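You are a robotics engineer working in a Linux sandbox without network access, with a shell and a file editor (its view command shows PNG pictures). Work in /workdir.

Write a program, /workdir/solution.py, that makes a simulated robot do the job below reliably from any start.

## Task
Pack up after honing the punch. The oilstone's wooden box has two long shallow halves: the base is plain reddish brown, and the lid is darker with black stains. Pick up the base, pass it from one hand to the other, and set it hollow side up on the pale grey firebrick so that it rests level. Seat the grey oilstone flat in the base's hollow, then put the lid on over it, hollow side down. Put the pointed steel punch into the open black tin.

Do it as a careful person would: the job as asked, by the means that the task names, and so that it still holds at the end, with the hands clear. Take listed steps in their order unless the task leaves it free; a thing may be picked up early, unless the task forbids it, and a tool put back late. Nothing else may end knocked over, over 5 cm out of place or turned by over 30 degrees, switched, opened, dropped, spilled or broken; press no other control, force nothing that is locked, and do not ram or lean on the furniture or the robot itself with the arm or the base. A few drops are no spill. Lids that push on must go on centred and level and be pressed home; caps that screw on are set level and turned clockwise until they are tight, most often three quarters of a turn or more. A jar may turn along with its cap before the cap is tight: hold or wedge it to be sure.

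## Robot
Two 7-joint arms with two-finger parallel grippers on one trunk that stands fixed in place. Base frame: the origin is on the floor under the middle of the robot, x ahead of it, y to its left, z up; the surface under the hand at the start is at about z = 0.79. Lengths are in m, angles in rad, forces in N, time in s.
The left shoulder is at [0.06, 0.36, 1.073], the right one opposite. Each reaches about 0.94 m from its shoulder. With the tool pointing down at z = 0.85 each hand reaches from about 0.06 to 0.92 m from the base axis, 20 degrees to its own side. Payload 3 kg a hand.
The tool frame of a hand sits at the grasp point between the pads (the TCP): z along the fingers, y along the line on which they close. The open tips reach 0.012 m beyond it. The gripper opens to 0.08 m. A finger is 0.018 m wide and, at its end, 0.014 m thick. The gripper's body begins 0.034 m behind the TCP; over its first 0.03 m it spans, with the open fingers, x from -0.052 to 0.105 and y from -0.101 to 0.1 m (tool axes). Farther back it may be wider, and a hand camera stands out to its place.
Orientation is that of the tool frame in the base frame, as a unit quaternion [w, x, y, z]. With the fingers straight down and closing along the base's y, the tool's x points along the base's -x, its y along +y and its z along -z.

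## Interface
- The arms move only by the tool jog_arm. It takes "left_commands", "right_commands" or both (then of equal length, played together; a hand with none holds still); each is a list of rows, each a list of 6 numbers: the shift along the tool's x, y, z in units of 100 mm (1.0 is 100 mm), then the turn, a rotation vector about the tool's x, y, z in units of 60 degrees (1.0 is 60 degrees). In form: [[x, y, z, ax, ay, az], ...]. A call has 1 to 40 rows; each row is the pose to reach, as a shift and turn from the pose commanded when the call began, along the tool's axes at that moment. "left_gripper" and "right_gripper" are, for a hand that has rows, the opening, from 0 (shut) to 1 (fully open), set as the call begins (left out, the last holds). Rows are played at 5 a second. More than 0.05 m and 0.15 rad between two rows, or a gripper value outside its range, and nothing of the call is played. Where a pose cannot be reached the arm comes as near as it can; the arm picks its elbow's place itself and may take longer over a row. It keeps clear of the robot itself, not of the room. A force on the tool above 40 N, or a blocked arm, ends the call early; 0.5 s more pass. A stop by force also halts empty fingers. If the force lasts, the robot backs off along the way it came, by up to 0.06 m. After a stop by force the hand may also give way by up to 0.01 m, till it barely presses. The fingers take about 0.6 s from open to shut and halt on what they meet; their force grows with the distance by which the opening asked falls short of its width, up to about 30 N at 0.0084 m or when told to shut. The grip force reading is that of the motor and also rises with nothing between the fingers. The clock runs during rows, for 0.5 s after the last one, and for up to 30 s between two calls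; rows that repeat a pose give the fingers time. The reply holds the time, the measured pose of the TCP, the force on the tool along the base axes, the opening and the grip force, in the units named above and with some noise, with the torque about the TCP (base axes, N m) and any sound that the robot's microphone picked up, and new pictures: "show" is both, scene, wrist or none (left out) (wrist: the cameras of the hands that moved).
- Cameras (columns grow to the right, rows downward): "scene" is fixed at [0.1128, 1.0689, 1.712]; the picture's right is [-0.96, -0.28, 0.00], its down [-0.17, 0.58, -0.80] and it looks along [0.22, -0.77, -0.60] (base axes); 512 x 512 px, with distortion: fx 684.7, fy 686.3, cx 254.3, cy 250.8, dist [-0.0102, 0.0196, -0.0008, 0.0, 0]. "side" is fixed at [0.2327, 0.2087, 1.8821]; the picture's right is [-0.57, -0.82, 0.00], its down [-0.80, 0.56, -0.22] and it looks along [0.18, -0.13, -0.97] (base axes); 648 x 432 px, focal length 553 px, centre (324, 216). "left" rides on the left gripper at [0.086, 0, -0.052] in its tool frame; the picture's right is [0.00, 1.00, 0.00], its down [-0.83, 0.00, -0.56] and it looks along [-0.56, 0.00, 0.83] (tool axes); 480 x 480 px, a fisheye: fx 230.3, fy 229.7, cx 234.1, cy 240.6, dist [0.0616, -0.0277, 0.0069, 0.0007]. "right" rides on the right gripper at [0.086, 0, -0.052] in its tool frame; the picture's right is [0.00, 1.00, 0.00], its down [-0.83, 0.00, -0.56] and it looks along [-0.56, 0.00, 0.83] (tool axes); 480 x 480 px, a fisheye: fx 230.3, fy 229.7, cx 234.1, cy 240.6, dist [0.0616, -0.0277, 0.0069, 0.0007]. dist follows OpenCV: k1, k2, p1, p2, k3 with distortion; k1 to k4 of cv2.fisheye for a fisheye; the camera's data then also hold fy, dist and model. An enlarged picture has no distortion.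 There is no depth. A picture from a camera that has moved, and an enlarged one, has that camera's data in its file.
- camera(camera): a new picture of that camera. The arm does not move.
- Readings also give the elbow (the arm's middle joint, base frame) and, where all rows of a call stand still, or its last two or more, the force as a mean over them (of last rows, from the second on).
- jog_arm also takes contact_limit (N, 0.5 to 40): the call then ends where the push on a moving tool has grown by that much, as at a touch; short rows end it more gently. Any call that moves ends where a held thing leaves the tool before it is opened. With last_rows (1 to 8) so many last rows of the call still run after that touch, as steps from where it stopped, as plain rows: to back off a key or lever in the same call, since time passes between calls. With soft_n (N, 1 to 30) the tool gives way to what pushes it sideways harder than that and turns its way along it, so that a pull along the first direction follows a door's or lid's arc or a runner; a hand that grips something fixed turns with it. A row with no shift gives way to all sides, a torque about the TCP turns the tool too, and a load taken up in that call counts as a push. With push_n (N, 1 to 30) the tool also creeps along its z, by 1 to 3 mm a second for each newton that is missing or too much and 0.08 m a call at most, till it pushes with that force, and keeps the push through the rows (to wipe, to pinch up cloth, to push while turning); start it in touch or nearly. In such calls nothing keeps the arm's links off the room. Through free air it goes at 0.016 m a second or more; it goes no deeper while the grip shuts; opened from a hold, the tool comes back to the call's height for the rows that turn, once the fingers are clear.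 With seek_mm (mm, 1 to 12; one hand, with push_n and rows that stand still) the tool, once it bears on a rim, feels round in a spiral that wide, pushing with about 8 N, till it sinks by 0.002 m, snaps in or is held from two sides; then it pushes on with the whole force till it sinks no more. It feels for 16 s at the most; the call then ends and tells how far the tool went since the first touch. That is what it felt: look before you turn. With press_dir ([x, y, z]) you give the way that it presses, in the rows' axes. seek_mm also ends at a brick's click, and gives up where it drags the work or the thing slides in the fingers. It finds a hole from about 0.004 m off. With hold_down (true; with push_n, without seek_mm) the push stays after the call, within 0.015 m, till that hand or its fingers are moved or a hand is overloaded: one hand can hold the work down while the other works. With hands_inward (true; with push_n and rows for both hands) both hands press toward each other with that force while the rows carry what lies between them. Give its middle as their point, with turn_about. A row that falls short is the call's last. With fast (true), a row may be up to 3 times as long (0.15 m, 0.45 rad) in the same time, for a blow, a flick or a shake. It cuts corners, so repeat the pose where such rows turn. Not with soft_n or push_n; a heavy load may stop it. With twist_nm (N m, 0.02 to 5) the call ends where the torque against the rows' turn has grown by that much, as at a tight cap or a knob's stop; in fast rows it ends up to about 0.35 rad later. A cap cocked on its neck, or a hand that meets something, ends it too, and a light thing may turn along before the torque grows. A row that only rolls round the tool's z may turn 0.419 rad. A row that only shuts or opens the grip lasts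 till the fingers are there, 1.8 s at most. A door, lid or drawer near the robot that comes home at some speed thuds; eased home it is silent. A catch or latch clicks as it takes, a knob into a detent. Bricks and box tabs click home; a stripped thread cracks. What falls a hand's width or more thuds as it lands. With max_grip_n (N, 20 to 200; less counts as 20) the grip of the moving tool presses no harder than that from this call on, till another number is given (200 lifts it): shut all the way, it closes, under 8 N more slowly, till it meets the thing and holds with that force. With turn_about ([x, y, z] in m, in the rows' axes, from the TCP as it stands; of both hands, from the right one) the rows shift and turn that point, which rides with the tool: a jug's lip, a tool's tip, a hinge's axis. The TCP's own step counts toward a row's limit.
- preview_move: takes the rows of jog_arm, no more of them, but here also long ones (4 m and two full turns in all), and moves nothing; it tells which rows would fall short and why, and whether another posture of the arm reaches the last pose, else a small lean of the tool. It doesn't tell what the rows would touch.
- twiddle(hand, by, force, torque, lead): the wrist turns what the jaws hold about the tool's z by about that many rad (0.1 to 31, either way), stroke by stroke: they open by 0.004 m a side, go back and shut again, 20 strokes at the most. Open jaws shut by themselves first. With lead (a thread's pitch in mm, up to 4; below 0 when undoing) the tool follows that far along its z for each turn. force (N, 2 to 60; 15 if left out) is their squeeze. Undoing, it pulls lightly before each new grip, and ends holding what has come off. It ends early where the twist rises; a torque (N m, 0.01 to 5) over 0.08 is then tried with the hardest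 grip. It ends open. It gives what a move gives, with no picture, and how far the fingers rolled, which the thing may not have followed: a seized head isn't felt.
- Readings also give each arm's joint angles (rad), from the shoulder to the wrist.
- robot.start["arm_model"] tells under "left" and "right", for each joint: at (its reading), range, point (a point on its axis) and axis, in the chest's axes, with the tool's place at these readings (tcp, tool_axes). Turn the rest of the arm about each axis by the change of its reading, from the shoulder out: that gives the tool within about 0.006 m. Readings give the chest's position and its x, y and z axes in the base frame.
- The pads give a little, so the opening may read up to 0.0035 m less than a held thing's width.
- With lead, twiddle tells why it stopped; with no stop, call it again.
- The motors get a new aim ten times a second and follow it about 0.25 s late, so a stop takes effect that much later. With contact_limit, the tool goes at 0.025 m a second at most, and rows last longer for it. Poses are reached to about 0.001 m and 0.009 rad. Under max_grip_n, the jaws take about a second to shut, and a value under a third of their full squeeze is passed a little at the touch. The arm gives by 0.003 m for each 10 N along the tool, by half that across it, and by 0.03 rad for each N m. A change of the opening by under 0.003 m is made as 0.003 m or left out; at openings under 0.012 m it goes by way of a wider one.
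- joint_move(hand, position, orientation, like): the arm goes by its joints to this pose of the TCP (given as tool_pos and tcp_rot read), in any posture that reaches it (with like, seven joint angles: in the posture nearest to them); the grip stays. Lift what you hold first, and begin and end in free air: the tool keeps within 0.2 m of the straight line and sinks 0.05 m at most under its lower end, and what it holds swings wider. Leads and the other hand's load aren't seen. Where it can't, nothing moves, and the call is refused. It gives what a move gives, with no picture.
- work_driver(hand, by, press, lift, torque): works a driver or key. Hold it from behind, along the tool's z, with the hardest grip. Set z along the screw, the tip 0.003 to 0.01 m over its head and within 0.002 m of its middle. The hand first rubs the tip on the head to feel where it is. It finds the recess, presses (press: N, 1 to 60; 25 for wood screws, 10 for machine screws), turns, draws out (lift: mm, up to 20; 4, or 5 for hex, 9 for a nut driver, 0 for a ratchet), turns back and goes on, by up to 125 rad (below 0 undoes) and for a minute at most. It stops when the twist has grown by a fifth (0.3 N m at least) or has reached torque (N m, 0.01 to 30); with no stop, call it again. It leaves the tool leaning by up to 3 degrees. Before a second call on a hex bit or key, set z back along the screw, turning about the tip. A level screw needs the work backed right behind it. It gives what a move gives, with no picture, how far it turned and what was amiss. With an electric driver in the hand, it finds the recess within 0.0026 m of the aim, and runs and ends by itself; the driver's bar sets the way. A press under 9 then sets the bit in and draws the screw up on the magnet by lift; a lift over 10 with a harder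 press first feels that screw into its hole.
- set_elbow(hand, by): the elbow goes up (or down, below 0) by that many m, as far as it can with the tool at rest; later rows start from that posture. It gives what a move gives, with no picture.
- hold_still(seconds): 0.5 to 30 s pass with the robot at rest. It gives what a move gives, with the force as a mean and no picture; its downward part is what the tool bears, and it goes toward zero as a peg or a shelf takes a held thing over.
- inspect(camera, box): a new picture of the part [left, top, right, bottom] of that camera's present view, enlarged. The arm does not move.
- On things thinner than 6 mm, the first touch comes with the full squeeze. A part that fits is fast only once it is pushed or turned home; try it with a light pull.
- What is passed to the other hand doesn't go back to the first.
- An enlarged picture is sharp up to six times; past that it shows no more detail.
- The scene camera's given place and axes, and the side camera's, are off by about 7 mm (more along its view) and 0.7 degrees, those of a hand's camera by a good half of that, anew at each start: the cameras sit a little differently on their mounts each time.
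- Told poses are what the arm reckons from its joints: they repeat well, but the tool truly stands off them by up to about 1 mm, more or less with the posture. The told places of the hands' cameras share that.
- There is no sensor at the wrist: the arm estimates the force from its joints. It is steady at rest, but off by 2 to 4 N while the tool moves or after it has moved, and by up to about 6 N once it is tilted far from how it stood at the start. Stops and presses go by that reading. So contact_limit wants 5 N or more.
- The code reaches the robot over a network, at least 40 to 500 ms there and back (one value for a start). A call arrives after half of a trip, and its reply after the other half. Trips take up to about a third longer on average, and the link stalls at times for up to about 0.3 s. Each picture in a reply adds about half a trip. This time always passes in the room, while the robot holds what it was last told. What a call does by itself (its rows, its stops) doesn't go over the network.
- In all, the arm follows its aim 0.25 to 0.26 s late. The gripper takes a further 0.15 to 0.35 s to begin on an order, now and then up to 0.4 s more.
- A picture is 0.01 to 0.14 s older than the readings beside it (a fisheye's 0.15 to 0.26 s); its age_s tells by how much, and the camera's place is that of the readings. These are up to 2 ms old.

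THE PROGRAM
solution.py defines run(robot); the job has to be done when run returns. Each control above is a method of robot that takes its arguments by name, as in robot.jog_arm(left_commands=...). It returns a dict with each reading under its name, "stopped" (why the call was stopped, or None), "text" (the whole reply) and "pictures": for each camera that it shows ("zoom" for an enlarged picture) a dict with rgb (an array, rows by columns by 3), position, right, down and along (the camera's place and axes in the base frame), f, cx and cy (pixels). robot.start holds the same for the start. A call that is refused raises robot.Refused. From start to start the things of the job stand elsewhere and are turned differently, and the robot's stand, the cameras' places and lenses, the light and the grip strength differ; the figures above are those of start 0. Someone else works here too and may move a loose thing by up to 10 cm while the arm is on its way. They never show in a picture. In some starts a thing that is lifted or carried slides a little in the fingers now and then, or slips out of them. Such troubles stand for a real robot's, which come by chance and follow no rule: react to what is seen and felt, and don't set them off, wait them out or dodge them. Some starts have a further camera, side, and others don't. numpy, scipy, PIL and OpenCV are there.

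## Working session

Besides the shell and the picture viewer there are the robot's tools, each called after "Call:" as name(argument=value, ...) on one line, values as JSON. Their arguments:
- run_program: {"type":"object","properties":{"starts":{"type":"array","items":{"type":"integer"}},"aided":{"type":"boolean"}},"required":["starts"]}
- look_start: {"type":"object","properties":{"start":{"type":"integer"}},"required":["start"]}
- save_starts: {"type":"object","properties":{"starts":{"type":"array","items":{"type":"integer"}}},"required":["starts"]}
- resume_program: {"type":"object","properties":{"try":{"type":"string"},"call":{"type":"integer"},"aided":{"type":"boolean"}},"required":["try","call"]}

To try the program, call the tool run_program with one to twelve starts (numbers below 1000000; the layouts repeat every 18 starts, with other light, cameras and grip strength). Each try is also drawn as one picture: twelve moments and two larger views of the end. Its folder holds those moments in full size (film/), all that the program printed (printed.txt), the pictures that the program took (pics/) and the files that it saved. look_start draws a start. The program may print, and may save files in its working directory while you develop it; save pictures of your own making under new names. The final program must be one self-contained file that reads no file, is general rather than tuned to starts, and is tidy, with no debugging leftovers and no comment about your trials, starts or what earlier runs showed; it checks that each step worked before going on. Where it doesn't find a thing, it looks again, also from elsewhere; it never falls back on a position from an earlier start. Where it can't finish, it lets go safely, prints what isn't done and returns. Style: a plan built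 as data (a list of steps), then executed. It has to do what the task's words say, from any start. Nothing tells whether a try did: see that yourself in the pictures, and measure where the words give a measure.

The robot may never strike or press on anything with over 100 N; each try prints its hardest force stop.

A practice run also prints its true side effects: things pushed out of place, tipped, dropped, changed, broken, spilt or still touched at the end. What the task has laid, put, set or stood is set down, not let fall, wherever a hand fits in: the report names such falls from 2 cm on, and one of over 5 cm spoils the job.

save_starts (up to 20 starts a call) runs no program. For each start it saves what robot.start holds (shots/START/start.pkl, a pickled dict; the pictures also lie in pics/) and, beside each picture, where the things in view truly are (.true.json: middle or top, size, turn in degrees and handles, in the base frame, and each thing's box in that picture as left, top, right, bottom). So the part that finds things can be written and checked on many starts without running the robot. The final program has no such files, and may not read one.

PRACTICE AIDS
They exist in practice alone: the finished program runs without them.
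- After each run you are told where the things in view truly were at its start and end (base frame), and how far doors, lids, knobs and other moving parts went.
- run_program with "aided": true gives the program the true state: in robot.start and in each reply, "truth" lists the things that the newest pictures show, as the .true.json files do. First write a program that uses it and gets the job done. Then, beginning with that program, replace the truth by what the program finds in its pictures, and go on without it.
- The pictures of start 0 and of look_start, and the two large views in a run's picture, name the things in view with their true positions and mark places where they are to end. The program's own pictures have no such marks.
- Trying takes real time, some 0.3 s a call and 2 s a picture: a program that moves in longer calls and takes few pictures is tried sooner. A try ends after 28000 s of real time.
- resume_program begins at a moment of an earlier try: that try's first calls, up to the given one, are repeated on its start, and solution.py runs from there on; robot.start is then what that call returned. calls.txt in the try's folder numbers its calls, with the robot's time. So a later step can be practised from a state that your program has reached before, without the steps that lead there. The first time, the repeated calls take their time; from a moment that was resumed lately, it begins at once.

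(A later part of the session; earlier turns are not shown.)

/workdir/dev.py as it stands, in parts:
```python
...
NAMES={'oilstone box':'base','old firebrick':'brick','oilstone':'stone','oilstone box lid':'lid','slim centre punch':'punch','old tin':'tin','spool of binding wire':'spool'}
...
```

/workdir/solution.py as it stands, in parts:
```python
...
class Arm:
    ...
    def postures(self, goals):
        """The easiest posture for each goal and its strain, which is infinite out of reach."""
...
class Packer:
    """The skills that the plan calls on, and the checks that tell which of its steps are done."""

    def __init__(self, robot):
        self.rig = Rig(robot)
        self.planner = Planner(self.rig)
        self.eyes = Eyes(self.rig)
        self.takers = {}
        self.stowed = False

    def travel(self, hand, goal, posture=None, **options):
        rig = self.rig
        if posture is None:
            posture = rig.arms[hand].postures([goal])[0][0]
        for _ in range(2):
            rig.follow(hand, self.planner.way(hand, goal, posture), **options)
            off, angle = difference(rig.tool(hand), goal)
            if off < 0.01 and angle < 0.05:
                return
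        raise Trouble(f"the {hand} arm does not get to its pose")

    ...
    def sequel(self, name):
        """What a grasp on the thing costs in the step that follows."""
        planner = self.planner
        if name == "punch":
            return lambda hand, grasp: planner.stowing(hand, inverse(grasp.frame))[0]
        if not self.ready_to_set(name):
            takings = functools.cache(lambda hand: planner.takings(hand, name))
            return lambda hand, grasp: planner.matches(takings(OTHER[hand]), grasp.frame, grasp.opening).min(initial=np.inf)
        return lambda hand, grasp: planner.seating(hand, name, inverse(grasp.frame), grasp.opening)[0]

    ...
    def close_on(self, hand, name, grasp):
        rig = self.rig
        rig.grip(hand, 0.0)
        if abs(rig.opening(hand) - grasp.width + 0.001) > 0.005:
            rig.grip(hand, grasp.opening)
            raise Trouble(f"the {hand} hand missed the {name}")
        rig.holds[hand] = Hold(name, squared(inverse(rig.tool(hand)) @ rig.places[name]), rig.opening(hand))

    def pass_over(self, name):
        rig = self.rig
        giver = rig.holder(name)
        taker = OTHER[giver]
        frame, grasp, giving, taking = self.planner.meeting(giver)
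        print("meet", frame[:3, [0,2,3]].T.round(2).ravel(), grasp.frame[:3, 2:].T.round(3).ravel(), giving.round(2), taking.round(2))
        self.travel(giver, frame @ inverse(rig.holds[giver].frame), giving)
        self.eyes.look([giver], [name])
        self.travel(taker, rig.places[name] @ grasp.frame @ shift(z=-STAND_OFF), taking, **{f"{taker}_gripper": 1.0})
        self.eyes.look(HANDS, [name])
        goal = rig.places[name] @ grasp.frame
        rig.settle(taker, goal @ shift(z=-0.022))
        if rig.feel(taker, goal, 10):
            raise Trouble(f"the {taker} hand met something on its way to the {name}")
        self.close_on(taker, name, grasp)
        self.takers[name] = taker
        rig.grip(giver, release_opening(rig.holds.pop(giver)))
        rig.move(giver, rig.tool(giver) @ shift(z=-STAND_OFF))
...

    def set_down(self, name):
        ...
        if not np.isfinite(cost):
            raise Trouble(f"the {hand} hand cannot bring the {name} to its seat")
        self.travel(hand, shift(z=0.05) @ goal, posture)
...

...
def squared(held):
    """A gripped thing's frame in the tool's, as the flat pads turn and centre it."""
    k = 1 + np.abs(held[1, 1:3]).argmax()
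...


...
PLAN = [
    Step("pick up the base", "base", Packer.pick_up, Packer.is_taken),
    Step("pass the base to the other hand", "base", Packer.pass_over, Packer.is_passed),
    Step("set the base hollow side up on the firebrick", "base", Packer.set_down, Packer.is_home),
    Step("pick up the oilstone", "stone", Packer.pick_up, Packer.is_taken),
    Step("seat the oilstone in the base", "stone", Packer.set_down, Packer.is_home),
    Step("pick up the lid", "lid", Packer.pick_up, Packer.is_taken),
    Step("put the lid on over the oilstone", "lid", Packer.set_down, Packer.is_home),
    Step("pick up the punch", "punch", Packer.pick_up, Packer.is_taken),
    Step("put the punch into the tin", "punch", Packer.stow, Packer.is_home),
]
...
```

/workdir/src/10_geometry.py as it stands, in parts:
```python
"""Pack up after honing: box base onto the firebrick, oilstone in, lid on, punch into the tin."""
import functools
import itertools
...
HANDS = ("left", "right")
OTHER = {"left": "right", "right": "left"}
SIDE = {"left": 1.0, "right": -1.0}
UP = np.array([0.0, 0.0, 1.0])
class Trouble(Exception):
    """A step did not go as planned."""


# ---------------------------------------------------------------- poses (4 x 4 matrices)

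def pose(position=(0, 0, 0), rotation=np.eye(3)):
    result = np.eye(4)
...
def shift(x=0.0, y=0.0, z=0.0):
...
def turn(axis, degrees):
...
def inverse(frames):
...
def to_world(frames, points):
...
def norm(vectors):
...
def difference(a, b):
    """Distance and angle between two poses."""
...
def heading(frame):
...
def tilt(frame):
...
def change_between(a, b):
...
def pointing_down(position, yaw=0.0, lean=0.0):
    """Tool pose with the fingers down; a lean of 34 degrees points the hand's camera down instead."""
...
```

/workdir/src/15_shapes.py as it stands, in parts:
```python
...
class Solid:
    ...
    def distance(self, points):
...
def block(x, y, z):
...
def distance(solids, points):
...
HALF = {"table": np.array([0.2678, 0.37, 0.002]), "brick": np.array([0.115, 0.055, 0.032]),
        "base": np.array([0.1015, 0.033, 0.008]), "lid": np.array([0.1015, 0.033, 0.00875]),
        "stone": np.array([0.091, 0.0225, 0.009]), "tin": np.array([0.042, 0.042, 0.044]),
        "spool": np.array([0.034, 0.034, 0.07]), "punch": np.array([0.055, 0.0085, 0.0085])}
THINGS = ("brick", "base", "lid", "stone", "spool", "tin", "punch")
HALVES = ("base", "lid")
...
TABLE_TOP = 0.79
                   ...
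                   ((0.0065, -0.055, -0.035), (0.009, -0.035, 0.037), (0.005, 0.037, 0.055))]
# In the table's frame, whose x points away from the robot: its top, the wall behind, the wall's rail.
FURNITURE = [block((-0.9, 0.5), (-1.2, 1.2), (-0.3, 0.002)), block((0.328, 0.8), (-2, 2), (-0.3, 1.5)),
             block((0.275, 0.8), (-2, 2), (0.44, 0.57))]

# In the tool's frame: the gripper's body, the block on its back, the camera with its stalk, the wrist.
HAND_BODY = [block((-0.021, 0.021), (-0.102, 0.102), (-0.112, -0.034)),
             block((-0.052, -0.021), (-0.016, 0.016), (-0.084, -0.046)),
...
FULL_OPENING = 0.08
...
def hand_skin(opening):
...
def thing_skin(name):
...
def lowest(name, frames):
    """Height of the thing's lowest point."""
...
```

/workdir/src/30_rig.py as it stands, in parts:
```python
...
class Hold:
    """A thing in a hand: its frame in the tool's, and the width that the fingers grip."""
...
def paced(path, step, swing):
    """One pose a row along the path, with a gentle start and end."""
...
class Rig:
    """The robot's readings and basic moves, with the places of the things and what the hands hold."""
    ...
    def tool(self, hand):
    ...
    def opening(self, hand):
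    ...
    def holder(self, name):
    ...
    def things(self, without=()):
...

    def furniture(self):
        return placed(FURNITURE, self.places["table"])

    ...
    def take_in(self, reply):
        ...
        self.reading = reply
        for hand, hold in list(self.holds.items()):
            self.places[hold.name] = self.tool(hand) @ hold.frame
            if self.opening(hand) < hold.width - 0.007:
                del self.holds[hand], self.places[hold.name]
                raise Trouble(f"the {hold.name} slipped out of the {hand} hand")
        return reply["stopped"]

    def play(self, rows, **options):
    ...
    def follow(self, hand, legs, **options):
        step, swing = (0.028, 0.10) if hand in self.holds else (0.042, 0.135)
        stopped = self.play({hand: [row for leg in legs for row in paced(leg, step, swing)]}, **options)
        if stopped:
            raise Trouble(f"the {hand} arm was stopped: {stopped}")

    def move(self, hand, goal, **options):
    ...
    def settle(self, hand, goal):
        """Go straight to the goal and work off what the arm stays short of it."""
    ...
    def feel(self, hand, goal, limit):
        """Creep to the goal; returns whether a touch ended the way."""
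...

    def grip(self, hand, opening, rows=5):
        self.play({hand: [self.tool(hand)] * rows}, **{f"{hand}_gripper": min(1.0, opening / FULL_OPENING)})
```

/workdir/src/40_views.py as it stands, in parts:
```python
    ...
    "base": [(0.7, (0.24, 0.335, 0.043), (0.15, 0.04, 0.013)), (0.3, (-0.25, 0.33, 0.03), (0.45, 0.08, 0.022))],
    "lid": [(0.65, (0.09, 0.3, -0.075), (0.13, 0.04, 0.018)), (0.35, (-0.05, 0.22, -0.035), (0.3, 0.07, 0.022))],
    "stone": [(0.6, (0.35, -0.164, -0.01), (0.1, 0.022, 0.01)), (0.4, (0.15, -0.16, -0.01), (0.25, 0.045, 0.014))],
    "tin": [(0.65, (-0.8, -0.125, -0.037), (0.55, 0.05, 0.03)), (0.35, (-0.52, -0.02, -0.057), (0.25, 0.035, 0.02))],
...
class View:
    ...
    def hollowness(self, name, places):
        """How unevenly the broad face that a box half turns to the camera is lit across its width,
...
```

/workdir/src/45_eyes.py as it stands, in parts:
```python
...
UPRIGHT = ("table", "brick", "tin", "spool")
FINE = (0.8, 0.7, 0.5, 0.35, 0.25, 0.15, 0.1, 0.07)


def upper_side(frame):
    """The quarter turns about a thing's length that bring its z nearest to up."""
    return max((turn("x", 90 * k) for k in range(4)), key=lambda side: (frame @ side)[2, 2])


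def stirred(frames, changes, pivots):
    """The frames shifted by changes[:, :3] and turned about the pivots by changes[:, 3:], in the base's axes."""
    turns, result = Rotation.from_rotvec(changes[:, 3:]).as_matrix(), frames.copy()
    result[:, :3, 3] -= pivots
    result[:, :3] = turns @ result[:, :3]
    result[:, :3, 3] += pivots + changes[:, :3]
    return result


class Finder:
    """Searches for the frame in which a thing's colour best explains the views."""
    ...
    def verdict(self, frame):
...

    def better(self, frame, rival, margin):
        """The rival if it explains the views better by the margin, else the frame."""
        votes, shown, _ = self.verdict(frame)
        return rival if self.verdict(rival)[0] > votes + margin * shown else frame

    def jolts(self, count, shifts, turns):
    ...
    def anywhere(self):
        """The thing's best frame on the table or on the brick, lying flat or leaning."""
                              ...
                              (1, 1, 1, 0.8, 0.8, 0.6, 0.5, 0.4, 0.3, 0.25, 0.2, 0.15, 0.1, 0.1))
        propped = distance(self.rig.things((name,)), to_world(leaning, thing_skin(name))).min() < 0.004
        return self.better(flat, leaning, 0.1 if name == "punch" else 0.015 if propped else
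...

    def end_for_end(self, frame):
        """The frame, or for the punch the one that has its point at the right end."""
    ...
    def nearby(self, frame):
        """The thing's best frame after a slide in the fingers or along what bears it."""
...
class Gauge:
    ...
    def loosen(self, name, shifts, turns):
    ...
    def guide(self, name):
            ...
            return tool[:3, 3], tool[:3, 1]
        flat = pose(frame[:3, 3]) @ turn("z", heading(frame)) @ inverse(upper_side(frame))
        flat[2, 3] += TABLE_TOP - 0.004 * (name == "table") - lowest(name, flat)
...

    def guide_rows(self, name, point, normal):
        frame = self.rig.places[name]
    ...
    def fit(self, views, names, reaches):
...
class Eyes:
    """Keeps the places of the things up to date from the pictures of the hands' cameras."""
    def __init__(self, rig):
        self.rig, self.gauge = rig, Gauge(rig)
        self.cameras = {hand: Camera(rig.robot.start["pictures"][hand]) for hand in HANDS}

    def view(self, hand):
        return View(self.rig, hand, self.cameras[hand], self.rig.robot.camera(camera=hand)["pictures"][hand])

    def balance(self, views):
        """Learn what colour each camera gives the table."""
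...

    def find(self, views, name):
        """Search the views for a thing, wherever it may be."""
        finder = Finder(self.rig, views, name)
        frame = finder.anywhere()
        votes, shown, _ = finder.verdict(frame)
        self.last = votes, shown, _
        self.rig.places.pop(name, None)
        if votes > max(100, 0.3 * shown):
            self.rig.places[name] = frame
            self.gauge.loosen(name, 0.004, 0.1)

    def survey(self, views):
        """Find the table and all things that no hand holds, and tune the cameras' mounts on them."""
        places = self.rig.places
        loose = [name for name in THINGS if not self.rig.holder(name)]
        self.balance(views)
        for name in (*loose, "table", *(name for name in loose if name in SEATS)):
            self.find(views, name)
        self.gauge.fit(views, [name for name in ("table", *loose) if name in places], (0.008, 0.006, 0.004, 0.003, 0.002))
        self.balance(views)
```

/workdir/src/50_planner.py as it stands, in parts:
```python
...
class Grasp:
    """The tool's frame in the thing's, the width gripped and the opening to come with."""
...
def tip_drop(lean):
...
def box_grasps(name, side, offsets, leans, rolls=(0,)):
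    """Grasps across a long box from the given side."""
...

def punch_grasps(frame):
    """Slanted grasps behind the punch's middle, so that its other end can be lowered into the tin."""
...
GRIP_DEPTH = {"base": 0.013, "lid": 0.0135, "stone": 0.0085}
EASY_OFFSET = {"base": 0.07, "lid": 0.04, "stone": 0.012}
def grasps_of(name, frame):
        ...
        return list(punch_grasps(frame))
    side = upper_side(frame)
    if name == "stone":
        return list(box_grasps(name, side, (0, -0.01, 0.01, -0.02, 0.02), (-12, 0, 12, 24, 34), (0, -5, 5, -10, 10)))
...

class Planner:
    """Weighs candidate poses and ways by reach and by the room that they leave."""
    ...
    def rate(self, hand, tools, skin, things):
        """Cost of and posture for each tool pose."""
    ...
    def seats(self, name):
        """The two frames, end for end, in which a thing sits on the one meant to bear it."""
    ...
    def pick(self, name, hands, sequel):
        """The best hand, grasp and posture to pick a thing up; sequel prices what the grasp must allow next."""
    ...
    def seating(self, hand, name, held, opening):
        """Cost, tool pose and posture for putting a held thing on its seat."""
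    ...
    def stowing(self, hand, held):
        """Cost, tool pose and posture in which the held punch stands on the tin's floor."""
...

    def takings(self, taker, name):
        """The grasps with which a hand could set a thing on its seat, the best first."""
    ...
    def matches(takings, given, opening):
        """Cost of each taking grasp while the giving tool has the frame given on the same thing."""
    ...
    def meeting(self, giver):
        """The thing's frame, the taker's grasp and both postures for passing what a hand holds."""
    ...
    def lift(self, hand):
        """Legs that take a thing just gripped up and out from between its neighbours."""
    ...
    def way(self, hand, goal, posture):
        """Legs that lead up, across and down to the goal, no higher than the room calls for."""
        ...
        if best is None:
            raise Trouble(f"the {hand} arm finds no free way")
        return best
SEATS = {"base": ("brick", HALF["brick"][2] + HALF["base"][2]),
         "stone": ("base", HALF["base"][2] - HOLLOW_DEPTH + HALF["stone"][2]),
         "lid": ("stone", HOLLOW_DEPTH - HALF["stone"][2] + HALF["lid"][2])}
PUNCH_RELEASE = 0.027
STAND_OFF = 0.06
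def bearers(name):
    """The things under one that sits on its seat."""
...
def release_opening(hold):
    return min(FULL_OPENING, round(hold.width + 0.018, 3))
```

```bash
cd /workdir && python3 - <<'EOF'
p='/workdir/src/15_shapes.py'; s=open(p).read()
a=s.index("# In the table's frame"); b=s.index("# In the tool's frame")
s=s[:a]+'''# In the table's frame, whose x points away from the robot: its top, the wall behind, the wall's
# rail and the lath that leans on the table's right end.
FURNITURE = [block((-0.9, 0.5), (-1.2, 1.2), (-0.3, 0.002)), block((0.328, 0.8), (-2, 2), (-0.3, 1.5)),
             block((0.275, 0.8), (-2, 2), (0.44, 0.57)), block((-0.1, -0.06), (-0.4, -0.358), (-0.3, 0.158))]

'''+s[b:]
s=s.rstrip()+'''


def upper_side(frame):
    """The quarter turns about a thing's length that bring its z nearest to up."""
    return max((turn("x", 90 * k) for k in range(4)), key=lambda side: (frame @ side)[2, 2])


def laid_flat(name, frame):
    """The nearest frame in which the thing lies flat on the table."""
    flat = pose(frame[:3, 3]) @ turn("z", heading(frame)) @ inverse(upper_side(frame))
    return shift(z=TABLE_TOP - 2 * HALF[name][2] * (name == "table") - lowest(name, flat)) @ flat


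'''
open(p,'w').write(s)

p='/workdir/src/40_views.py'; s=open(p).read()
s=s.replace("(0.35, (-0.05, 0.22, -0.035), (0.3, 0.07, 0.022))","(0.35, (-0.05, 0.2, -0.022), (0.3, 0.07, 0.022))")
s=s.replace("(0.4, (0.15, -0.16, -0.01), (0.25, 0.045, 0.014))","(0.4, (0.12, -0.14, -0.007), (0.25, 0.055, 0.013))")
open(p,'w').write(s)

p='/workdir/src/45_eyes.py'; s=open(p).read()
a=s.index("def upper_side"); b=s.index("def stirred")
s=s[:a]+s[b:]
a=s.index("        propped = distance("); b=s.index("    def end_for_end")
s=s[:a]+'''        if self.rig.is_propped(name, leaning):
            return self.better(flat, leaning, 0.1 if name == "punch" else 0.012)
        return self.better(flat, leaning, 0.04 if name in HALVES and "punch" not in self.others else 0.2)

'''+s[b:]
s=s.replace('''        votes, shown, _ = self.verdict(frame)
        return rival if self.verdict(rival)[0] > votes + margin * shown else frame
''','''        ours, theirs = self.verdict(frame), self.verdict(rival)
        return rival if (theirs - ours) @ [1, -0.25, 0] > margin * ours[2] else frame
''')
a=s.index("        flat = pose(frame[:3, 3]) @ turn"); b=s.index("    def guide_rows")
s=s[:a]+'''        flat, skin = laid_flat(name, frame), thing_skin(name) * ([1, 0, 0] if name == "punch" else 1)
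        near = norm(to_world(flat, skin) - to_world(frame, skin)).max() < 0.006
        if name in UPRIGHT or near and (name == "punch" or not rig.is_propped(name, frame)):
            return flat[:3, 3], UP
        return None

'''+s[b:]
a=s.index("    def find(self, views, name):")
s=s[:a]+'''    def find(self, views, name):
        """Search the views for a thing, wherever it may be."""
        finder = Finder(self.rig, views, name)
        frame = finder.anywhere()
        self.rig.places.pop(name, None)
        if finder.convinces(frame):
            self.rig.places[name] = frame @ turn("x", 180) if name == "stone" and tilt(frame) > 90 else frame
            self.gauge.loosen(name, 0.004, 0.1)

    def follow(self, views, name, closely):
        """Move a known thing to where the views show it; returns whether they speak against it."""
        rig, finder = self.rig, Finder(self.rig, views, name)
        frame = rig.places[name]
        votes, shown, cover = finder.verdict(frame)
        if shown < max(100, 0.25 * cover) or votes > (0.93 if closely else 0.4) * shown and name != "punch":
            return False
        found = finder.better(frame, finder.nearby(frame), 0.02 if closely else 0.25)
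        if closely and not rig.holder(name):
            found = finder.end_for_end(found)
        if found is not frame and (rig.holder(name) or finder.convinces(found)):
            rig.places[name] = found
            self.gauge.loosen(name, 0.004, 0.05)
            return False
        return votes < 0 and not rig.holder(name)

    def tell_sides(self, views, name):
        """Turn a box half over if the views show its hollow on the other side."""
        uneven, cover = np.array([view.hollowness(name, self.rig.places) for view in views]).T
        self.certainty[name] += (np.minimum(uneven, 0.08) - 0.04) @ cover
        if self.certainty[name] < 0:
            self.certainty[name] *= -1
            self.rig.places[name] = self.rig.places[name] @ turn("x", 180)
            self.gauge.loosen(name, 0.004, 0.05)

    def study(self, views, names):
        """Check all known things against the views; find and measure the named ones."""
        rig, places = self.rig, self.rig.places
        for name in sorted(set(places) - {"table"}, key=lambda name: (not rig.holder(name), name not in names, name)):
            if self.follow(views, name, name in names) and name in names:
                del places[name]
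        missing = [name for name in names if name not in places]
        for name in missing + [name for name in ("table", *SEATS) if name in names and len(missing) > 3]:
            self.find(views, name)
            self.certainty[name] = 0.0
        names = [name for name in names if name in places]
        for name in names:
            self.gauge.loosen(name, *((0.003, 0.05) if rig.holder(name) else (0.001, 0.01)))
        self.gauge.fit(views, names, REACHES if "table" in names else REACHES[-3:])
        for name in set(names) & set(HALVES):
            self.tell_sides(views, name)
        for hand, hold in rig.holds.items():
            hold.frame = inverse(rig.tool(hand)) @ places[hold.name]

    def look(self, hands, names):
        self.study([self.view(hand) for hand in hands], names)
        for name in names:
            if name not in self.rig.places:
                raise Trouble(f"the {name} is not where it was")


'''
s=s.replace('''    def better(self, frame''','''    def convinces(self, frame):
        votes, shown, _ = self.verdict(frame)
        return votes > max(100, 0.3 * shown)

    def better(self, frame''')
s=s.replace("FINE = (","REACHES = (0.008, 0.006, 0.004, 0.003, 0.002, 0.0015)\nFINE = (")
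s=s.replace('''for hand in HANDS}

    def view(''','''for hand in HANDS}
        self.certainty = {}

    def view(''')
open(p,'w').write(s)

p='/workdir/src/30_rig.py'; s=open(p).read()
s=s.replace('''    def furniture(self):''','''    def is_propped(self, name, frame):
        """Whether another thing keeps this one from lying flat on the table there."""
        skin = to_world(shift(z=0.003) @ laid_flat(name, frame), thing_skin(name))
        return distance(self.things((name,)), skin).min() < -0.001

    def furniture(self):''')
s=s.replace('''        for hand, hold in list(self.holds.items()):
            self.places[hold.name] = self.tool(hand) @ hold.frame
            if self.opening(hand) < hold.width - 0.007:
                del self.holds[hand], self.places[hold.name]
                raise Trouble(f"the {hold.name} slipped out of the {hand} hand")
        return reply["stopped"]
''','''        gone = [self.holds.pop(hand).name for hand, hold in list(self.holds.items())
                if self.opening(hand) < hold.width - 0.007]
        for name in set(gone):
            del self.places[name]
        for hand, hold in self.holds.items():
            self.places[hold.name] = self.tool(hand) @ hold.frame
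        if gone:
            raise Trouble(f"the {gone[0]} slipped out of the fingers")
        return reply["stopped"]
''')
s=s.replace('''        step, swing = (0.028, 0.10) if hand in self.holds else (0.042, 0.135)
        stopped = self.play({hand: [row for leg in legs for row in paced(leg, step, swing)]}, **options)
''','''        rows = []
        for leg in legs:
            wary = hand in self.holds or leg[-1][2, 3] < TABLE_TOP + 0.2
            rows += paced(leg, *((0.024, 0.1) if wary else (0.042, 0.135)))
        stopped = self.play({hand: rows}, **options)
''')
open(p,'w').write(s)

p='/workdir/src/50_planner.py'; s=open(p).read()
a=s.index("def upper_side"); b=s.index("def punch_grasps")
s=s[:a]+'''def box_grasps(name, side, offsets, leans, rolls=(0,), rises=(0,)):
    """Grasps across a long box from the given side."""
    _, half_width, half_height = np.abs(side[:3, :3].T @ HALF[name])
    depth = min(GRIP_DEPTH[name] if half_height < 0.01 else 0.017, 2 * half_height - 0.003)
    for end, offset, lean, roll, rise in itertools.product((0, 180), offsets, leans, rolls, rises):
        frame = (side @ turn("z", end) @ shift(offset, 0, half_height + tip_drop(lean) - depth + rise)
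                 @ turn("x", roll) @ turn("y", 180 + lean))
        cost = (offset / EASY_OFFSET[name]) ** 2 + (lean / 40) ** 2 + abs(roll) / 10 + (rise / 0.003) ** 2
        yield Grasp(frame, 2 * half_width, min(FULL_OPENING, round(2 * half_width + 0.022, 3)), cost)


'''+s[b:]
a=s.index("    side = upper_side(frame)\n    if name == \"stone\""); b=s.index("class Planner")
s=s[:a]+'''    side, leans = upper_side(frame), (-12, 0, 12, 24, 34, 42)
    if name == "stone":
        return list(box_grasps(name, side, (0, -0.01, 0.01, -0.02, 0.02), leans, (0, -5, 5, -10, 10), (0, 0.002)))
    offsets = np.r_[np.arange(-0.09, 0.091, 0.015), 0.096, 0.1, 0.103]
    if tilt(frame @ side) > 7:
        return list(box_grasps(name, side, offsets, leans, (0, -6, 6), (0, 0.003, 0.0055)))
    return (list(box_grasps(name, side, offsets, leans, (0,), (0, 0.002)))
            + list(box_grasps(name, side, (0, -0.03, 0.03), (0, 15), (-6, 6), (0, 0.003))))


'''+s[b:]
s=s.replace('''    def takings(self''','''    def shelving(self, hand):
        """Cost, tool pose and posture in which what a hand holds rests on a free part of the table."""
        hold, tools = self.rig.holds[hand], []
        ground = to_world(self.rig.places["table"], np.mgrid[-0.15:0.16:0.05, -0.25:0.26:0.05, 0:1].reshape(3, -1).T)
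        for spot, yaw in itertools.product(ground, range(0, 360, 30)):
            tools.append(laid_flat(hold.name, pointing_down(spot, yaw) @ hold.frame) @ inverse(hold.frame))
        skin = np.vstack([hand_skin(release_opening(hold)), to_world(hold.frame, thing_skin(hold.name))])[::3]
        cost, joints = self.rate(hand, shift(z=0.005) @ np.array(tools), skin, self.rig.things((hold.name,)))
        return cost.min(), tools[cost.argmin()], joints[cost.argmin()]

    def takings(self''')
open(p,'w').write(s)
EOF
cat > src/60_job.py <<'EOF'
# ---------------------------------------------------------------- the skills

# Where the hands look from, in the table's frame: x, y towards the hand's side, z, yaw, lean.
VIEWPOINTS = ([(-0.04, 0.23, 0.31, 80, 20), (-0.05, 0.2, 0.29, -45, 15)],
              [(-0.12, 0.17, 0.33, 0, 5), (0.03, 0.3, 0.27, -70, 10)],
              [(0.05, 0.17, 0.26, 0, 20), (-0.15, 0.28, 0.26, -30, 20)])
SEAT_PLAY = {"base": 0.025, "stone": 0.005, "lid": 0.006}
PROBES = ((0, 0), (0, 0), (0.002, 0), (-0.002, 0), (0, 0.002), (0, -0.002))


class Packer:
    """The skills that the plan calls on, and the checks that tell which of its steps are done."""

    def __init__(self, robot):
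        self.rig = Rig(robot)
        self.planner = Planner(self.rig)
        self.eyes = Eyes(self.rig)
        self.viewpoints = itertools.cycle(VIEWPOINTS)
        self.takers = {}
        self.stowed = False

    def travel(self, hand, goal, posture=None, **options):
        rig = self.rig
        if posture is None:
            posture = rig.arms[hand].postures([goal])[0][0]
        for _ in range(2):
            rig.follow(hand, self.planner.way(hand, goal, posture), **options)
            off, angle = difference(rig.tool(hand), goal)
            if off < 0.01 and angle < 0.05:
                return
        raise Trouble(f"the {hand} arm does not get to its pose")

    def park(self, hand):
        """Take an empty hand out of the way, to where it overlooks the table."""
        goal = pointing_down((0.36, 0.42 * SIDE[hand], 1.12), -55 * SIDE[hand], -15)
        if hand not in self.rig.holds and difference(self.rig.tool(hand), goal)[0] > 0.03:
            self.travel(hand, goal)

    def tour(self):
        """Views of the table from the next set of viewpoints, by the hands that are free."""
        rig, views = self.rig, []
        for (x, y, z, yaw, lean), hand in itertools.product(next(self.viewpoints), HANDS):
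            if hand not in rig.holds:
                spot = to_world(rig.places["table"], np.array([[x, y * SIDE[hand], z]]))[0]
                with contextlib.suppress(NoWay):
                    self.travel(hand, pointing_down(spot, yaw * SIDE[hand], lean), **{f"{hand}_gripper": 1.0})
                views.append(self.eyes.view(hand))
        return views

    def survey(self, table):
        """Find the table, then the things on it."""
        rig, eyes, views = self.rig, self.eyes, []
        for x, lean in ((0.46, 12), (0.4, -10), (0.42, 30)):
            goals = {hand: pointing_down((x, 0.19 * SIDE[hand], 1.17), 0, lean) for hand in HANDS}
            rig.play({hand: paced([rig.tool(hand), goals[hand]], 0.042, 0.135) for hand in HANDS})
            views += [eyes.view(hand) for hand in HANDS]
            eyes.balance(views)
            eyes.find(views, table)
            if table in rig.places:
                views += self.tour()
                eyes.balance(views)
                eyes.study(views, (table, *THINGS))
                eyes.balance(views)
                return

    def locate(self, *names):
        """Look from one set of viewpoints after another for those of the things whose place is unknown."""
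        for _ in VIEWPOINTS:
            missing = [name for name in names if name not in self.rig.places]
            if missing:
                self.eyes.study(self.tour(), missing)
        for name in names:
            if name not in self.rig.places:
                raise Trouble(f"the {name} is nowhere to be seen")

    def needs_pass(self, name):
        return name in SEATS and name not in self.takers and (name == "base" or tilt(self.rig.places[name]) > 50)

    def sequel(self, name):
        """What a grasp on the thing costs in the step that follows."""
        planner = self.planner
        if name == "punch":
            return lambda hand, grasp: planner.stowing(hand, inverse(grasp.frame))[0]
        if self.needs_pass(name):
            takings = functools.cache(lambda hand: planner.takings(hand, name))
            return lambda hand, grasp: planner.matches(takings(OTHER[hand]), grasp.frame, grasp.opening).min(initial=np.inf)
        return lambda hand, grasp: planner.seating(hand, name, inverse(grasp.frame), grasp.opening)[0]

    def hands_for(self, name):
        """The hands that may pick a thing up, each with a surcharge."""
        if name in self.takers:
            return {self.takers[name]: 0.0}
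        if name in ("stone", "lid"):
            return {hand: 8.0 * (hand != self.takers["base"]) for hand in HANDS}
        aside = self.rig.places[name][1, 3] - self.rig.places["table"][1, 3]
        return {hand: (20 if name == "base" else 3) * max(0, -SIDE[hand] * aside) for hand in HANDS}

    def pick_up(self, name):
        rig = self.rig
        for hand in list(rig.holds):
            self.lay_aside(hand)
        self.locate(*bearers(name), *(["tin"] if name == "punch" else []), name)
        for _ in range(4):
            hand, grasp, posture = self.planner.pick(name, self.hands_for(name), self.sequel(name))
            self.park(OTHER[hand])
            if self.reach_round(hand, name, grasp, posture):
                self.close_on(hand, name, grasp)
                rig.follow(hand, self.planner.lift(hand))
                self.eyes.look(HANDS, [name])
                return
        raise Trouble(f"the fingers do not get round the {name}")

    def reach_round(self, hand, name, grasp, posture):
        """Lower the open fingers round a thing; returns False if it is no longer as it was seen."""
        rig = self.rig
        goal = rig.places[name] @ grasp.frame
        self.travel(hand, shift(z=0.05) @ goal, posture, **{f"{hand}_gripper": grasp.opening / FULL_OPENING})
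        for height, play in ((0.022, 0.008), (0.0, 0.004), (None, 0.005)):
            self.eyes.look([hand], [name])
            aimed, goal = goal, rig.places[name] @ grasp.frame
            off, angle = difference(aimed, goal)
            if off > play or angle > 0.12:
                break
            if height is None:
                return True
            if height:
                rig.settle(hand, shift(z=height) @ goal)
            elif not rig.creep(hand, goal):
                break
        rig.move(hand, shift(z=0.04) @ rig.tool(hand))
        return False

    def close_on(self, hand, name, grasp):
        rig = self.rig
        rig.grip(hand, 0.0)
        if abs(rig.opening(hand) - grasp.width + 0.001) > 0.005:
            rig.grip(hand, grasp.opening)
            rig.move(hand, rig.tool(hand) @ shift(z=-0.03))
            raise Trouble(f"the {hand} hand missed the {name}")
        rig.holds[hand] = Hold(name, squared(inverse(rig.tool(hand)) @ rig.places[name]), rig.opening(hand))

    def let_go(self, hand, way_out):
        rig = self.rig
        hold = rig.holds.pop(hand)
        rig.grip(hand, release_opening(hold))
        rig.move(hand, way_out)
        self.eyes.gauge.loosen(hold.name, 0.003, 0.05)

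    def pass_over(self, name):
        rig = self.rig
        giver = rig.holder(name)
        taker = OTHER[giver]
        frame, grasp, giving, taking = self.planner.meeting(giver)
        self.travel(giver, frame @ inverse(rig.holds[giver].frame), giving)
        self.eyes.look(HANDS, [name])
        self.require_offer(name, frame)
        self.travel(taker, rig.places[name] @ grasp.frame @ shift(z=-STAND_OFF), taking, **{f"{taker}_gripper": 1.0})
        self.eyes.look(HANDS, [name])
        self.require_offer(name, frame)
        rig.settle(taker, rig.places[name] @ grasp.frame @ shift(z=-0.024))
        self.eyes.look(HANDS, [name])
        if not rig.creep(taker, rig.places[name] @ grasp.frame):
            rig.move(taker, rig.tool(taker) @ shift(z=-STAND_OFF))
            raise Trouble(f"the {taker} hand met something on its way to the {name}")
        self.close_on(taker, name, grasp)
        self.takers[name] = taker
        self.let_go(giver, rig.tool(giver) @ shift(z=-STAND_OFF))
        self.eyes.look(HANDS, [name])

    def require_offer(self, name, frame):
        off, angle = difference(self.rig.places[name], frame)
        if off > 0.03 or angle > 0.35:
            raise Trouble(f"the {name} does not sit in the fingers as was thought")

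    def set_down(self, name):
        rig = self.rig
        if rig.holds[rig.holder(name)].frame[2, 2] > -0.3 and name not in self.takers:
            self.pass_over(name)
        hand = rig.holder(name)
        hold = rig.holds[hand]
        self.locate(*bearers(name))
        self.park(OTHER[hand])
        cost, goal, posture = self.planner.seating(hand, name, hold.frame, release_opening(hold))
        if not np.isfinite(cost):
            self.lay_aside(hand)
            raise Trouble(f"the {hand} hand cannot bring the {name} to its seat")
        self.travel(hand, shift(z=0.04) @ goal, posture)
        watched = [name, "base"] if name == "stone" else [name]
        for probe in PROBES:
            for height in (0.02, 0.014):
                self.eyes.look(HANDS, watched)
                aimed, goal = goal, min((seat @ shift(*probe) @ inverse(hold.frame) for seat in self.planner.seats(name)),
                                        key=lambda tool: difference(tool, goal)[1])
                if difference(aimed, goal)[0] > 0.025:
                    raise Trouble(f"the {name}'s seat has moved")
                rig.settle(hand, shift(z=height) @ goal)
            rig.feel(hand, shift(z=-0.005) @ goal, 7)
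            self.eyes.look([hand], watched)
            if self.is_seated(name):
                self.let_go(hand, shift(z=0.06) @ rig.tool(hand))
                self.eyes.look(HANDS, watched)
                return
            rig.move(hand, shift(z=0.02) @ rig.tool(hand))
        raise Trouble(f"the {name} does not sink onto its seat")

    def stow(self, name):
        rig = self.rig
        hand = rig.holder(name)
        self.locate("tin")
        self.park(OTHER[hand])
        for _ in range(4):
            held, tin = rig.holds[hand].frame, rig.places["tin"]
            cost, goal, posture = self.planner.stowing(hand, held)
            if not np.isfinite(cost):
                self.lay_aside(hand)
                raise Trouble(f"the {hand} hand cannot bring the {name} into the tin")
            self.travel(hand, shift(z=0.105) @ goal, posture)
            self.eyes.look(HANDS, [name, "tin"])
            if max(difference(held, rig.holds[hand].frame)[0], difference(tin, rig.places["tin"])[0]) < 0.005:
                break
        if not rig.creep(hand, shift(z=0.006) @ goal) and lowest(name, rig.places[name]) > TABLE_TOP + 0.02:
            rig.move(hand, shift(z=0.11) @ goal)
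            raise Trouble(f"the {name} met something on its way into the tin")
        rig.feel(hand, shift(z=-0.008) @ goal, 5)
        self.let_go(hand, shift(z=0.07) @ rig.tool(hand))
        del rig.places[name]
        self.park(hand)
        self.eyes.study(self.tour(), ["tin", name])
        self.stowed = "tin" in rig.places and (
            name not in rig.places or norm((rig.places[name] - rig.places["tin"])[:2, 3]) < HALF["tin"][0])

    def lay_aside(self, hand):
        """Set what a hand holds down on a free part of the table, or else on what lies below it."""
        rig = self.rig
        cost, goal, posture = self.planner.shelving(hand)
        if np.isfinite(cost):
            with contextlib.suppress(NoWay):
                self.travel(hand, shift(z=0.03) @ goal, posture)
        name = rig.holds[hand].name
        rig.feel(hand, shift(z=TABLE_TOP - 0.005 - lowest(name, rig.places[name])) @ rig.tool(hand), 7)
        self.let_go(hand, shift(z=0.06) @ rig.tool(hand))

    def recover(self):
        """Bring the empty hands clear of everything after a trouble."""
        for hand in HANDS:
            with contextlib.suppress(Trouble, self.rig.robot.Refused):
                self.park(hand)

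    def finish(self):
        for hand in list(self.rig.holds):
            with contextlib.suppress(Trouble, self.rig.robot.Refused):
                self.lay_aside(hand)
        self.recover()

    def is_known(self, name):
        return name in self.rig.places

    def is_taken(self, name):
        return self.rig.holder(name) is not None or self.is_home(name)

    def is_passed(self, name):
        return name in self.takers

    def is_seated(self, name):
        frame = self.rig.places[name]
        off = min((change_between(seat, frame) for seat in self.planner.seats(name)), key=lambda change: norm(change[3:]))
        return norm(off[:2]) < SEAT_PLAY[name] and abs(off[2]) < 0.0035 and abs(off[3]) < 0.08 and abs(off[4]) < 0.03

    def is_home(self, name):
        if name == "punch":
            return self.stowed
        return (self.is_known(name) and self.is_known(SEATS[name][0]) and not self.rig.holder(name)
                and not self.needs_pass(name) and self.is_seated(name))


def squared(held):
    """A gripped thing's frame in the tool's, as the flat pads turn and centre it."""
    k = 1 + np.abs(held[1, 1:3]).argmax()
    twist, _ = Rotation.align_vectors([[0, np.sign(held[1, k]), 0]], [held[:3, k]])
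    return pose(held[:3, 3] * [1, 0, 1], twist.as_matrix() @ held[:3, :3])


# ---------------------------------------------------------------- the plan

@dataclass(frozen=True)
class Step:
    text: str
    thing: str
    skill: object
    check: object


PLAN = [
    Step("look over the table", "table", Packer.survey, Packer.is_known),
    Step("pick up the base", "base", Packer.pick_up, Packer.is_taken),
    Step("pass the base to the other hand", "base", Packer.pass_over, Packer.is_passed),
    Step("set the base hollow side up on the firebrick", "base", Packer.set_down, Packer.is_home),
    Step("pick up the oilstone", "stone", Packer.pick_up, Packer.is_taken),
    Step("seat the oilstone in the base", "stone", Packer.set_down, Packer.is_home),
    Step("pick up the lid", "lid", Packer.pick_up, Packer.is_taken),
    Step("put the lid on over the oilstone", "lid", Packer.set_down, Packer.is_home),
    Step("pick up the punch", "punch", Packer.pick_up, Packer.is_taken),
    Step("put the punch into the tin", "punch", Packer.stow, Packer.is_home),
]
TRIES_A_STEP = 6


def run(robot):
    """Always do the first step whose check fails, so that a mishap leads back to the step that mends it."""
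    packer, failures = Packer(robot), collections.Counter()
    while undone := [step for step in PLAN if not step.check(packer, step.thing)]:
        step = undone[0]
        if failures[step] == TRIES_A_STEP:
            break
        try:
            step.skill(packer, step.thing)
            if not step.check(packer, step.thing):
                raise Trouble("it does not look done")
        except (Trouble, robot.Refused) as trouble:
            print(f"Trouble with '{step.text}': {trouble}.")
            failures[step] += 1
            packer.recover()
    packer.finish()
    undone = [step.text for step in PLAN if not step.check(packer, step.thing)]
    print("Not done: " + "; ".join(undone) + "." if undone else "All steps are done.")
EOF
python3 - <<'EOF'
p='/workdir/src/10_geometry.py'; s=open(p).read()
s=s.replace("import functools","import collections\nimport contextlib\nimport functools")
s=s.replace('''planned."""
''','''planned."""


class NoWay(Trouble):
    """An arm cannot get to a pose."""
''')
open(p,'w').write(s)
p='/workdir/src/50_planner.py'; s=open(p).read()
s=s.replace('raise Trouble(f"the {hand} arm finds no free way")','raise NoWay(f"the {hand} arm finds no free way")')
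s=s.replace("    return min(FULL_OPENING, round(hold.width + 0.018, 3))","    return PUNCH_RELEASE if hold.name == \"punch\" else min(FULL_OPENING, round(hold.width + 0.018, 3))")
open(p,'w').write(s)
p='/workdir/src/60_job.py'; s=open(p).read()
s=s.replace('raise Trouble(f"the {hand} arm does not get','raise NoWay(f"the {hand} arm does not get')
open(p,'w').write(s)
p='/workdir/src/30_rig.py'; s=open(p).read()
s=s.replace('''    def grip(self''','''    def creep(self, hand, goal):
        """Creep to the goal; returns whether the way was free."""
        return not self.feel(hand, goal, 9) or difference(self.tool(hand), goal)[0] < 0.003

    def grip(self''')
open(p,'w').write(s)
EOF
cat > recorder.py <<'EOF'


# ---- dev recorder
import pickle as _pickle, time as _time, traceback as _tb, copy as _copy
_run = run
_NOTES = []; _SNAPS = []
def _note(*a):
    _NOTES.append('%3d ' % (len(_REC.log) - 1) + ' '.join(str(np.round(x, 3)) if isinstance(x, (np.ndarray, float)) else str(x) for x in a))
class _Rec:
    def __init__(s, robot):
        s._r = robot; s.start = robot.start; s.Refused = robot.Refused; s.log = [('start', {}, robot.start)]
    def __getattr__(s, name):
        f = getattr(s._r, name)
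        def call(**kw):
            r = f(**kw); s.log.append((name, dict(kw), r))
            if r.get('stopped') and 'as much as was asked' not in r['stopped']: print('  [call %d stopped: %s]' % (len(s.log) - 1, r['stopped'])); _note('STOP', r['stopped'])
            if r.get('heard'): _note('HEARD', r['heard'])
            return r
        return call
def _wrap(cls, name, after=None, before=None):
    f = getattr(cls, name)
    def g(self, *a, **k):
        t = _time.process_time(); b = before(self, *a) if before else None
        r = f(self, *a, **k)
        if after: after(self, r, b, _time.process_time() - t, *a)
        return r
    setattr(cls, name, g)
def _snap(e, views, names):
    s = dict(i=[v.index for v in views], names=list(names), places=_copy.deepcopy(e.rig.places), holds={h: (o.name, o.frame.copy(), o.width) for h, o in e.rig.holds.items()},
             spread=e.gauge.spread.copy(), cams={h: (c.mount.copy(), c.table_colour) for h, c in e.cameras.items()}, cert=dict(e.certainty))
    _SNAPS.append(s); return s
def _studied(e, r, s, t, views, names):
    P = e.rig.places; s['after'] = _copy.deepcopy(P); T = {}
    for v in views: T.update({NAMES[x['name']]: x for x in _REC.log[v.index][2].get('truth', []) if 'centre' in x and x['name'] in NAMES})
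    out = []
    for n in THINGS:
        a, b = s['places'].get(n), P.get(n); d = None if a is None or b is None else difference(a, b)
        if n in names or (a is None) != (b is None) or d and d[0] > .003:
            o = n + ('*' if e.rig.holder(n) else '') + ('' if n in names else '!!') + (' LOST' if b is None else ' NEW' if a is None else ' d%.1f/%.1f' % (d[0] * 1e3, np.degrees(d[1])))
            if b is not None and n in T: o += ' e%s' % np.round((b[:3, 3] - T[n]['centre']) * 1e3, 1) + (' t%.0f:%d' % (tilt(b), T[n]['tilt']) if n in SEATS else ' y%.0f' % ((heading(b) - T[n]['yaw'] + 180) % 360 - 180) if n == 'punch' else '')
            out.append(o)
    _note('see', ''.join(v.hand[0] for v in views), '%.1fs' % t, '; '.join(out))
_wrap(Eyes, 'view', lambda e, v, b, t, h: setattr(v, 'index', len(_REC.log) - 1))
_wrap(Eyes, 'study', _studied, _snap)
_wrap(Planner, 'pick', lambda p, r, b, t, n, *a: _note('PICK', n, '%.0fs' % t, r[0], r[1].frame[:3, 2:].T.ravel(), r[2].round(1)))
_wrap(Planner, 'meeting', lambda p, r, b, t, *a: _note('MEET %.0fs' % t, r[0][:3, [0, 2, 3]].T.round(2).ravel(), r[1].frame[:3, 2:].T.ravel()))
_wrap(Rig, 'feel', lambda g, r, b, t, h, goal, lim: _note('feel', r, np.round((g.tool(h) - goal)[:3, 3] * 1e3, 1), g.reading[h + '_contact_force']))
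_print = print
def print(*a):
    _print(*a); _note('##', *a)
def run(robot):
    global _REC
    _REC = rec = _Rec(robot); t = _time.time(); c = _time.process_time()
    np.set_printoptions(suppress=True, linewidth=200)
    try:
        _run(rec)
    except Exception:
        print(_tb.format_exc()[-1200:])
    finally:
        for n, kw, r in rec.log:
            for p in r.get('pictures', {}).values():
                if hasattr(p['rgb'], 'shape') and p['rgb'].ndim == 3: p['rgb'] = cv2.imencode('.png', p['rgb'])[1].tobytes()
        _pickle.dump(rec.log, open('log.pkl', 'wb')); _pickle.dump(_SNAPS, open('snaps.pkl', 'wb'))
        open('notes.txt', 'w').write('\n'.join(_NOTES) + '\n')
        _print('real %.0f cpu %.0f' % (_time.time() - t, _time.process_time() - c))
EOF
cat > build.sh <<'EOF'
cd /workdir; if [ "$1" = final ]; then cat src/*.py > solution.py; else (cat src/*.py; grep ^NAMES dev.py; cat recorder.py) > solution.py; fi; python3 -c "import solution"; rm -rf __pycache__
EOF
sh build.sh
df -h /workdir | tail -1
```

```text
/dev/vda        252G  1.9G   80G   3% /
```

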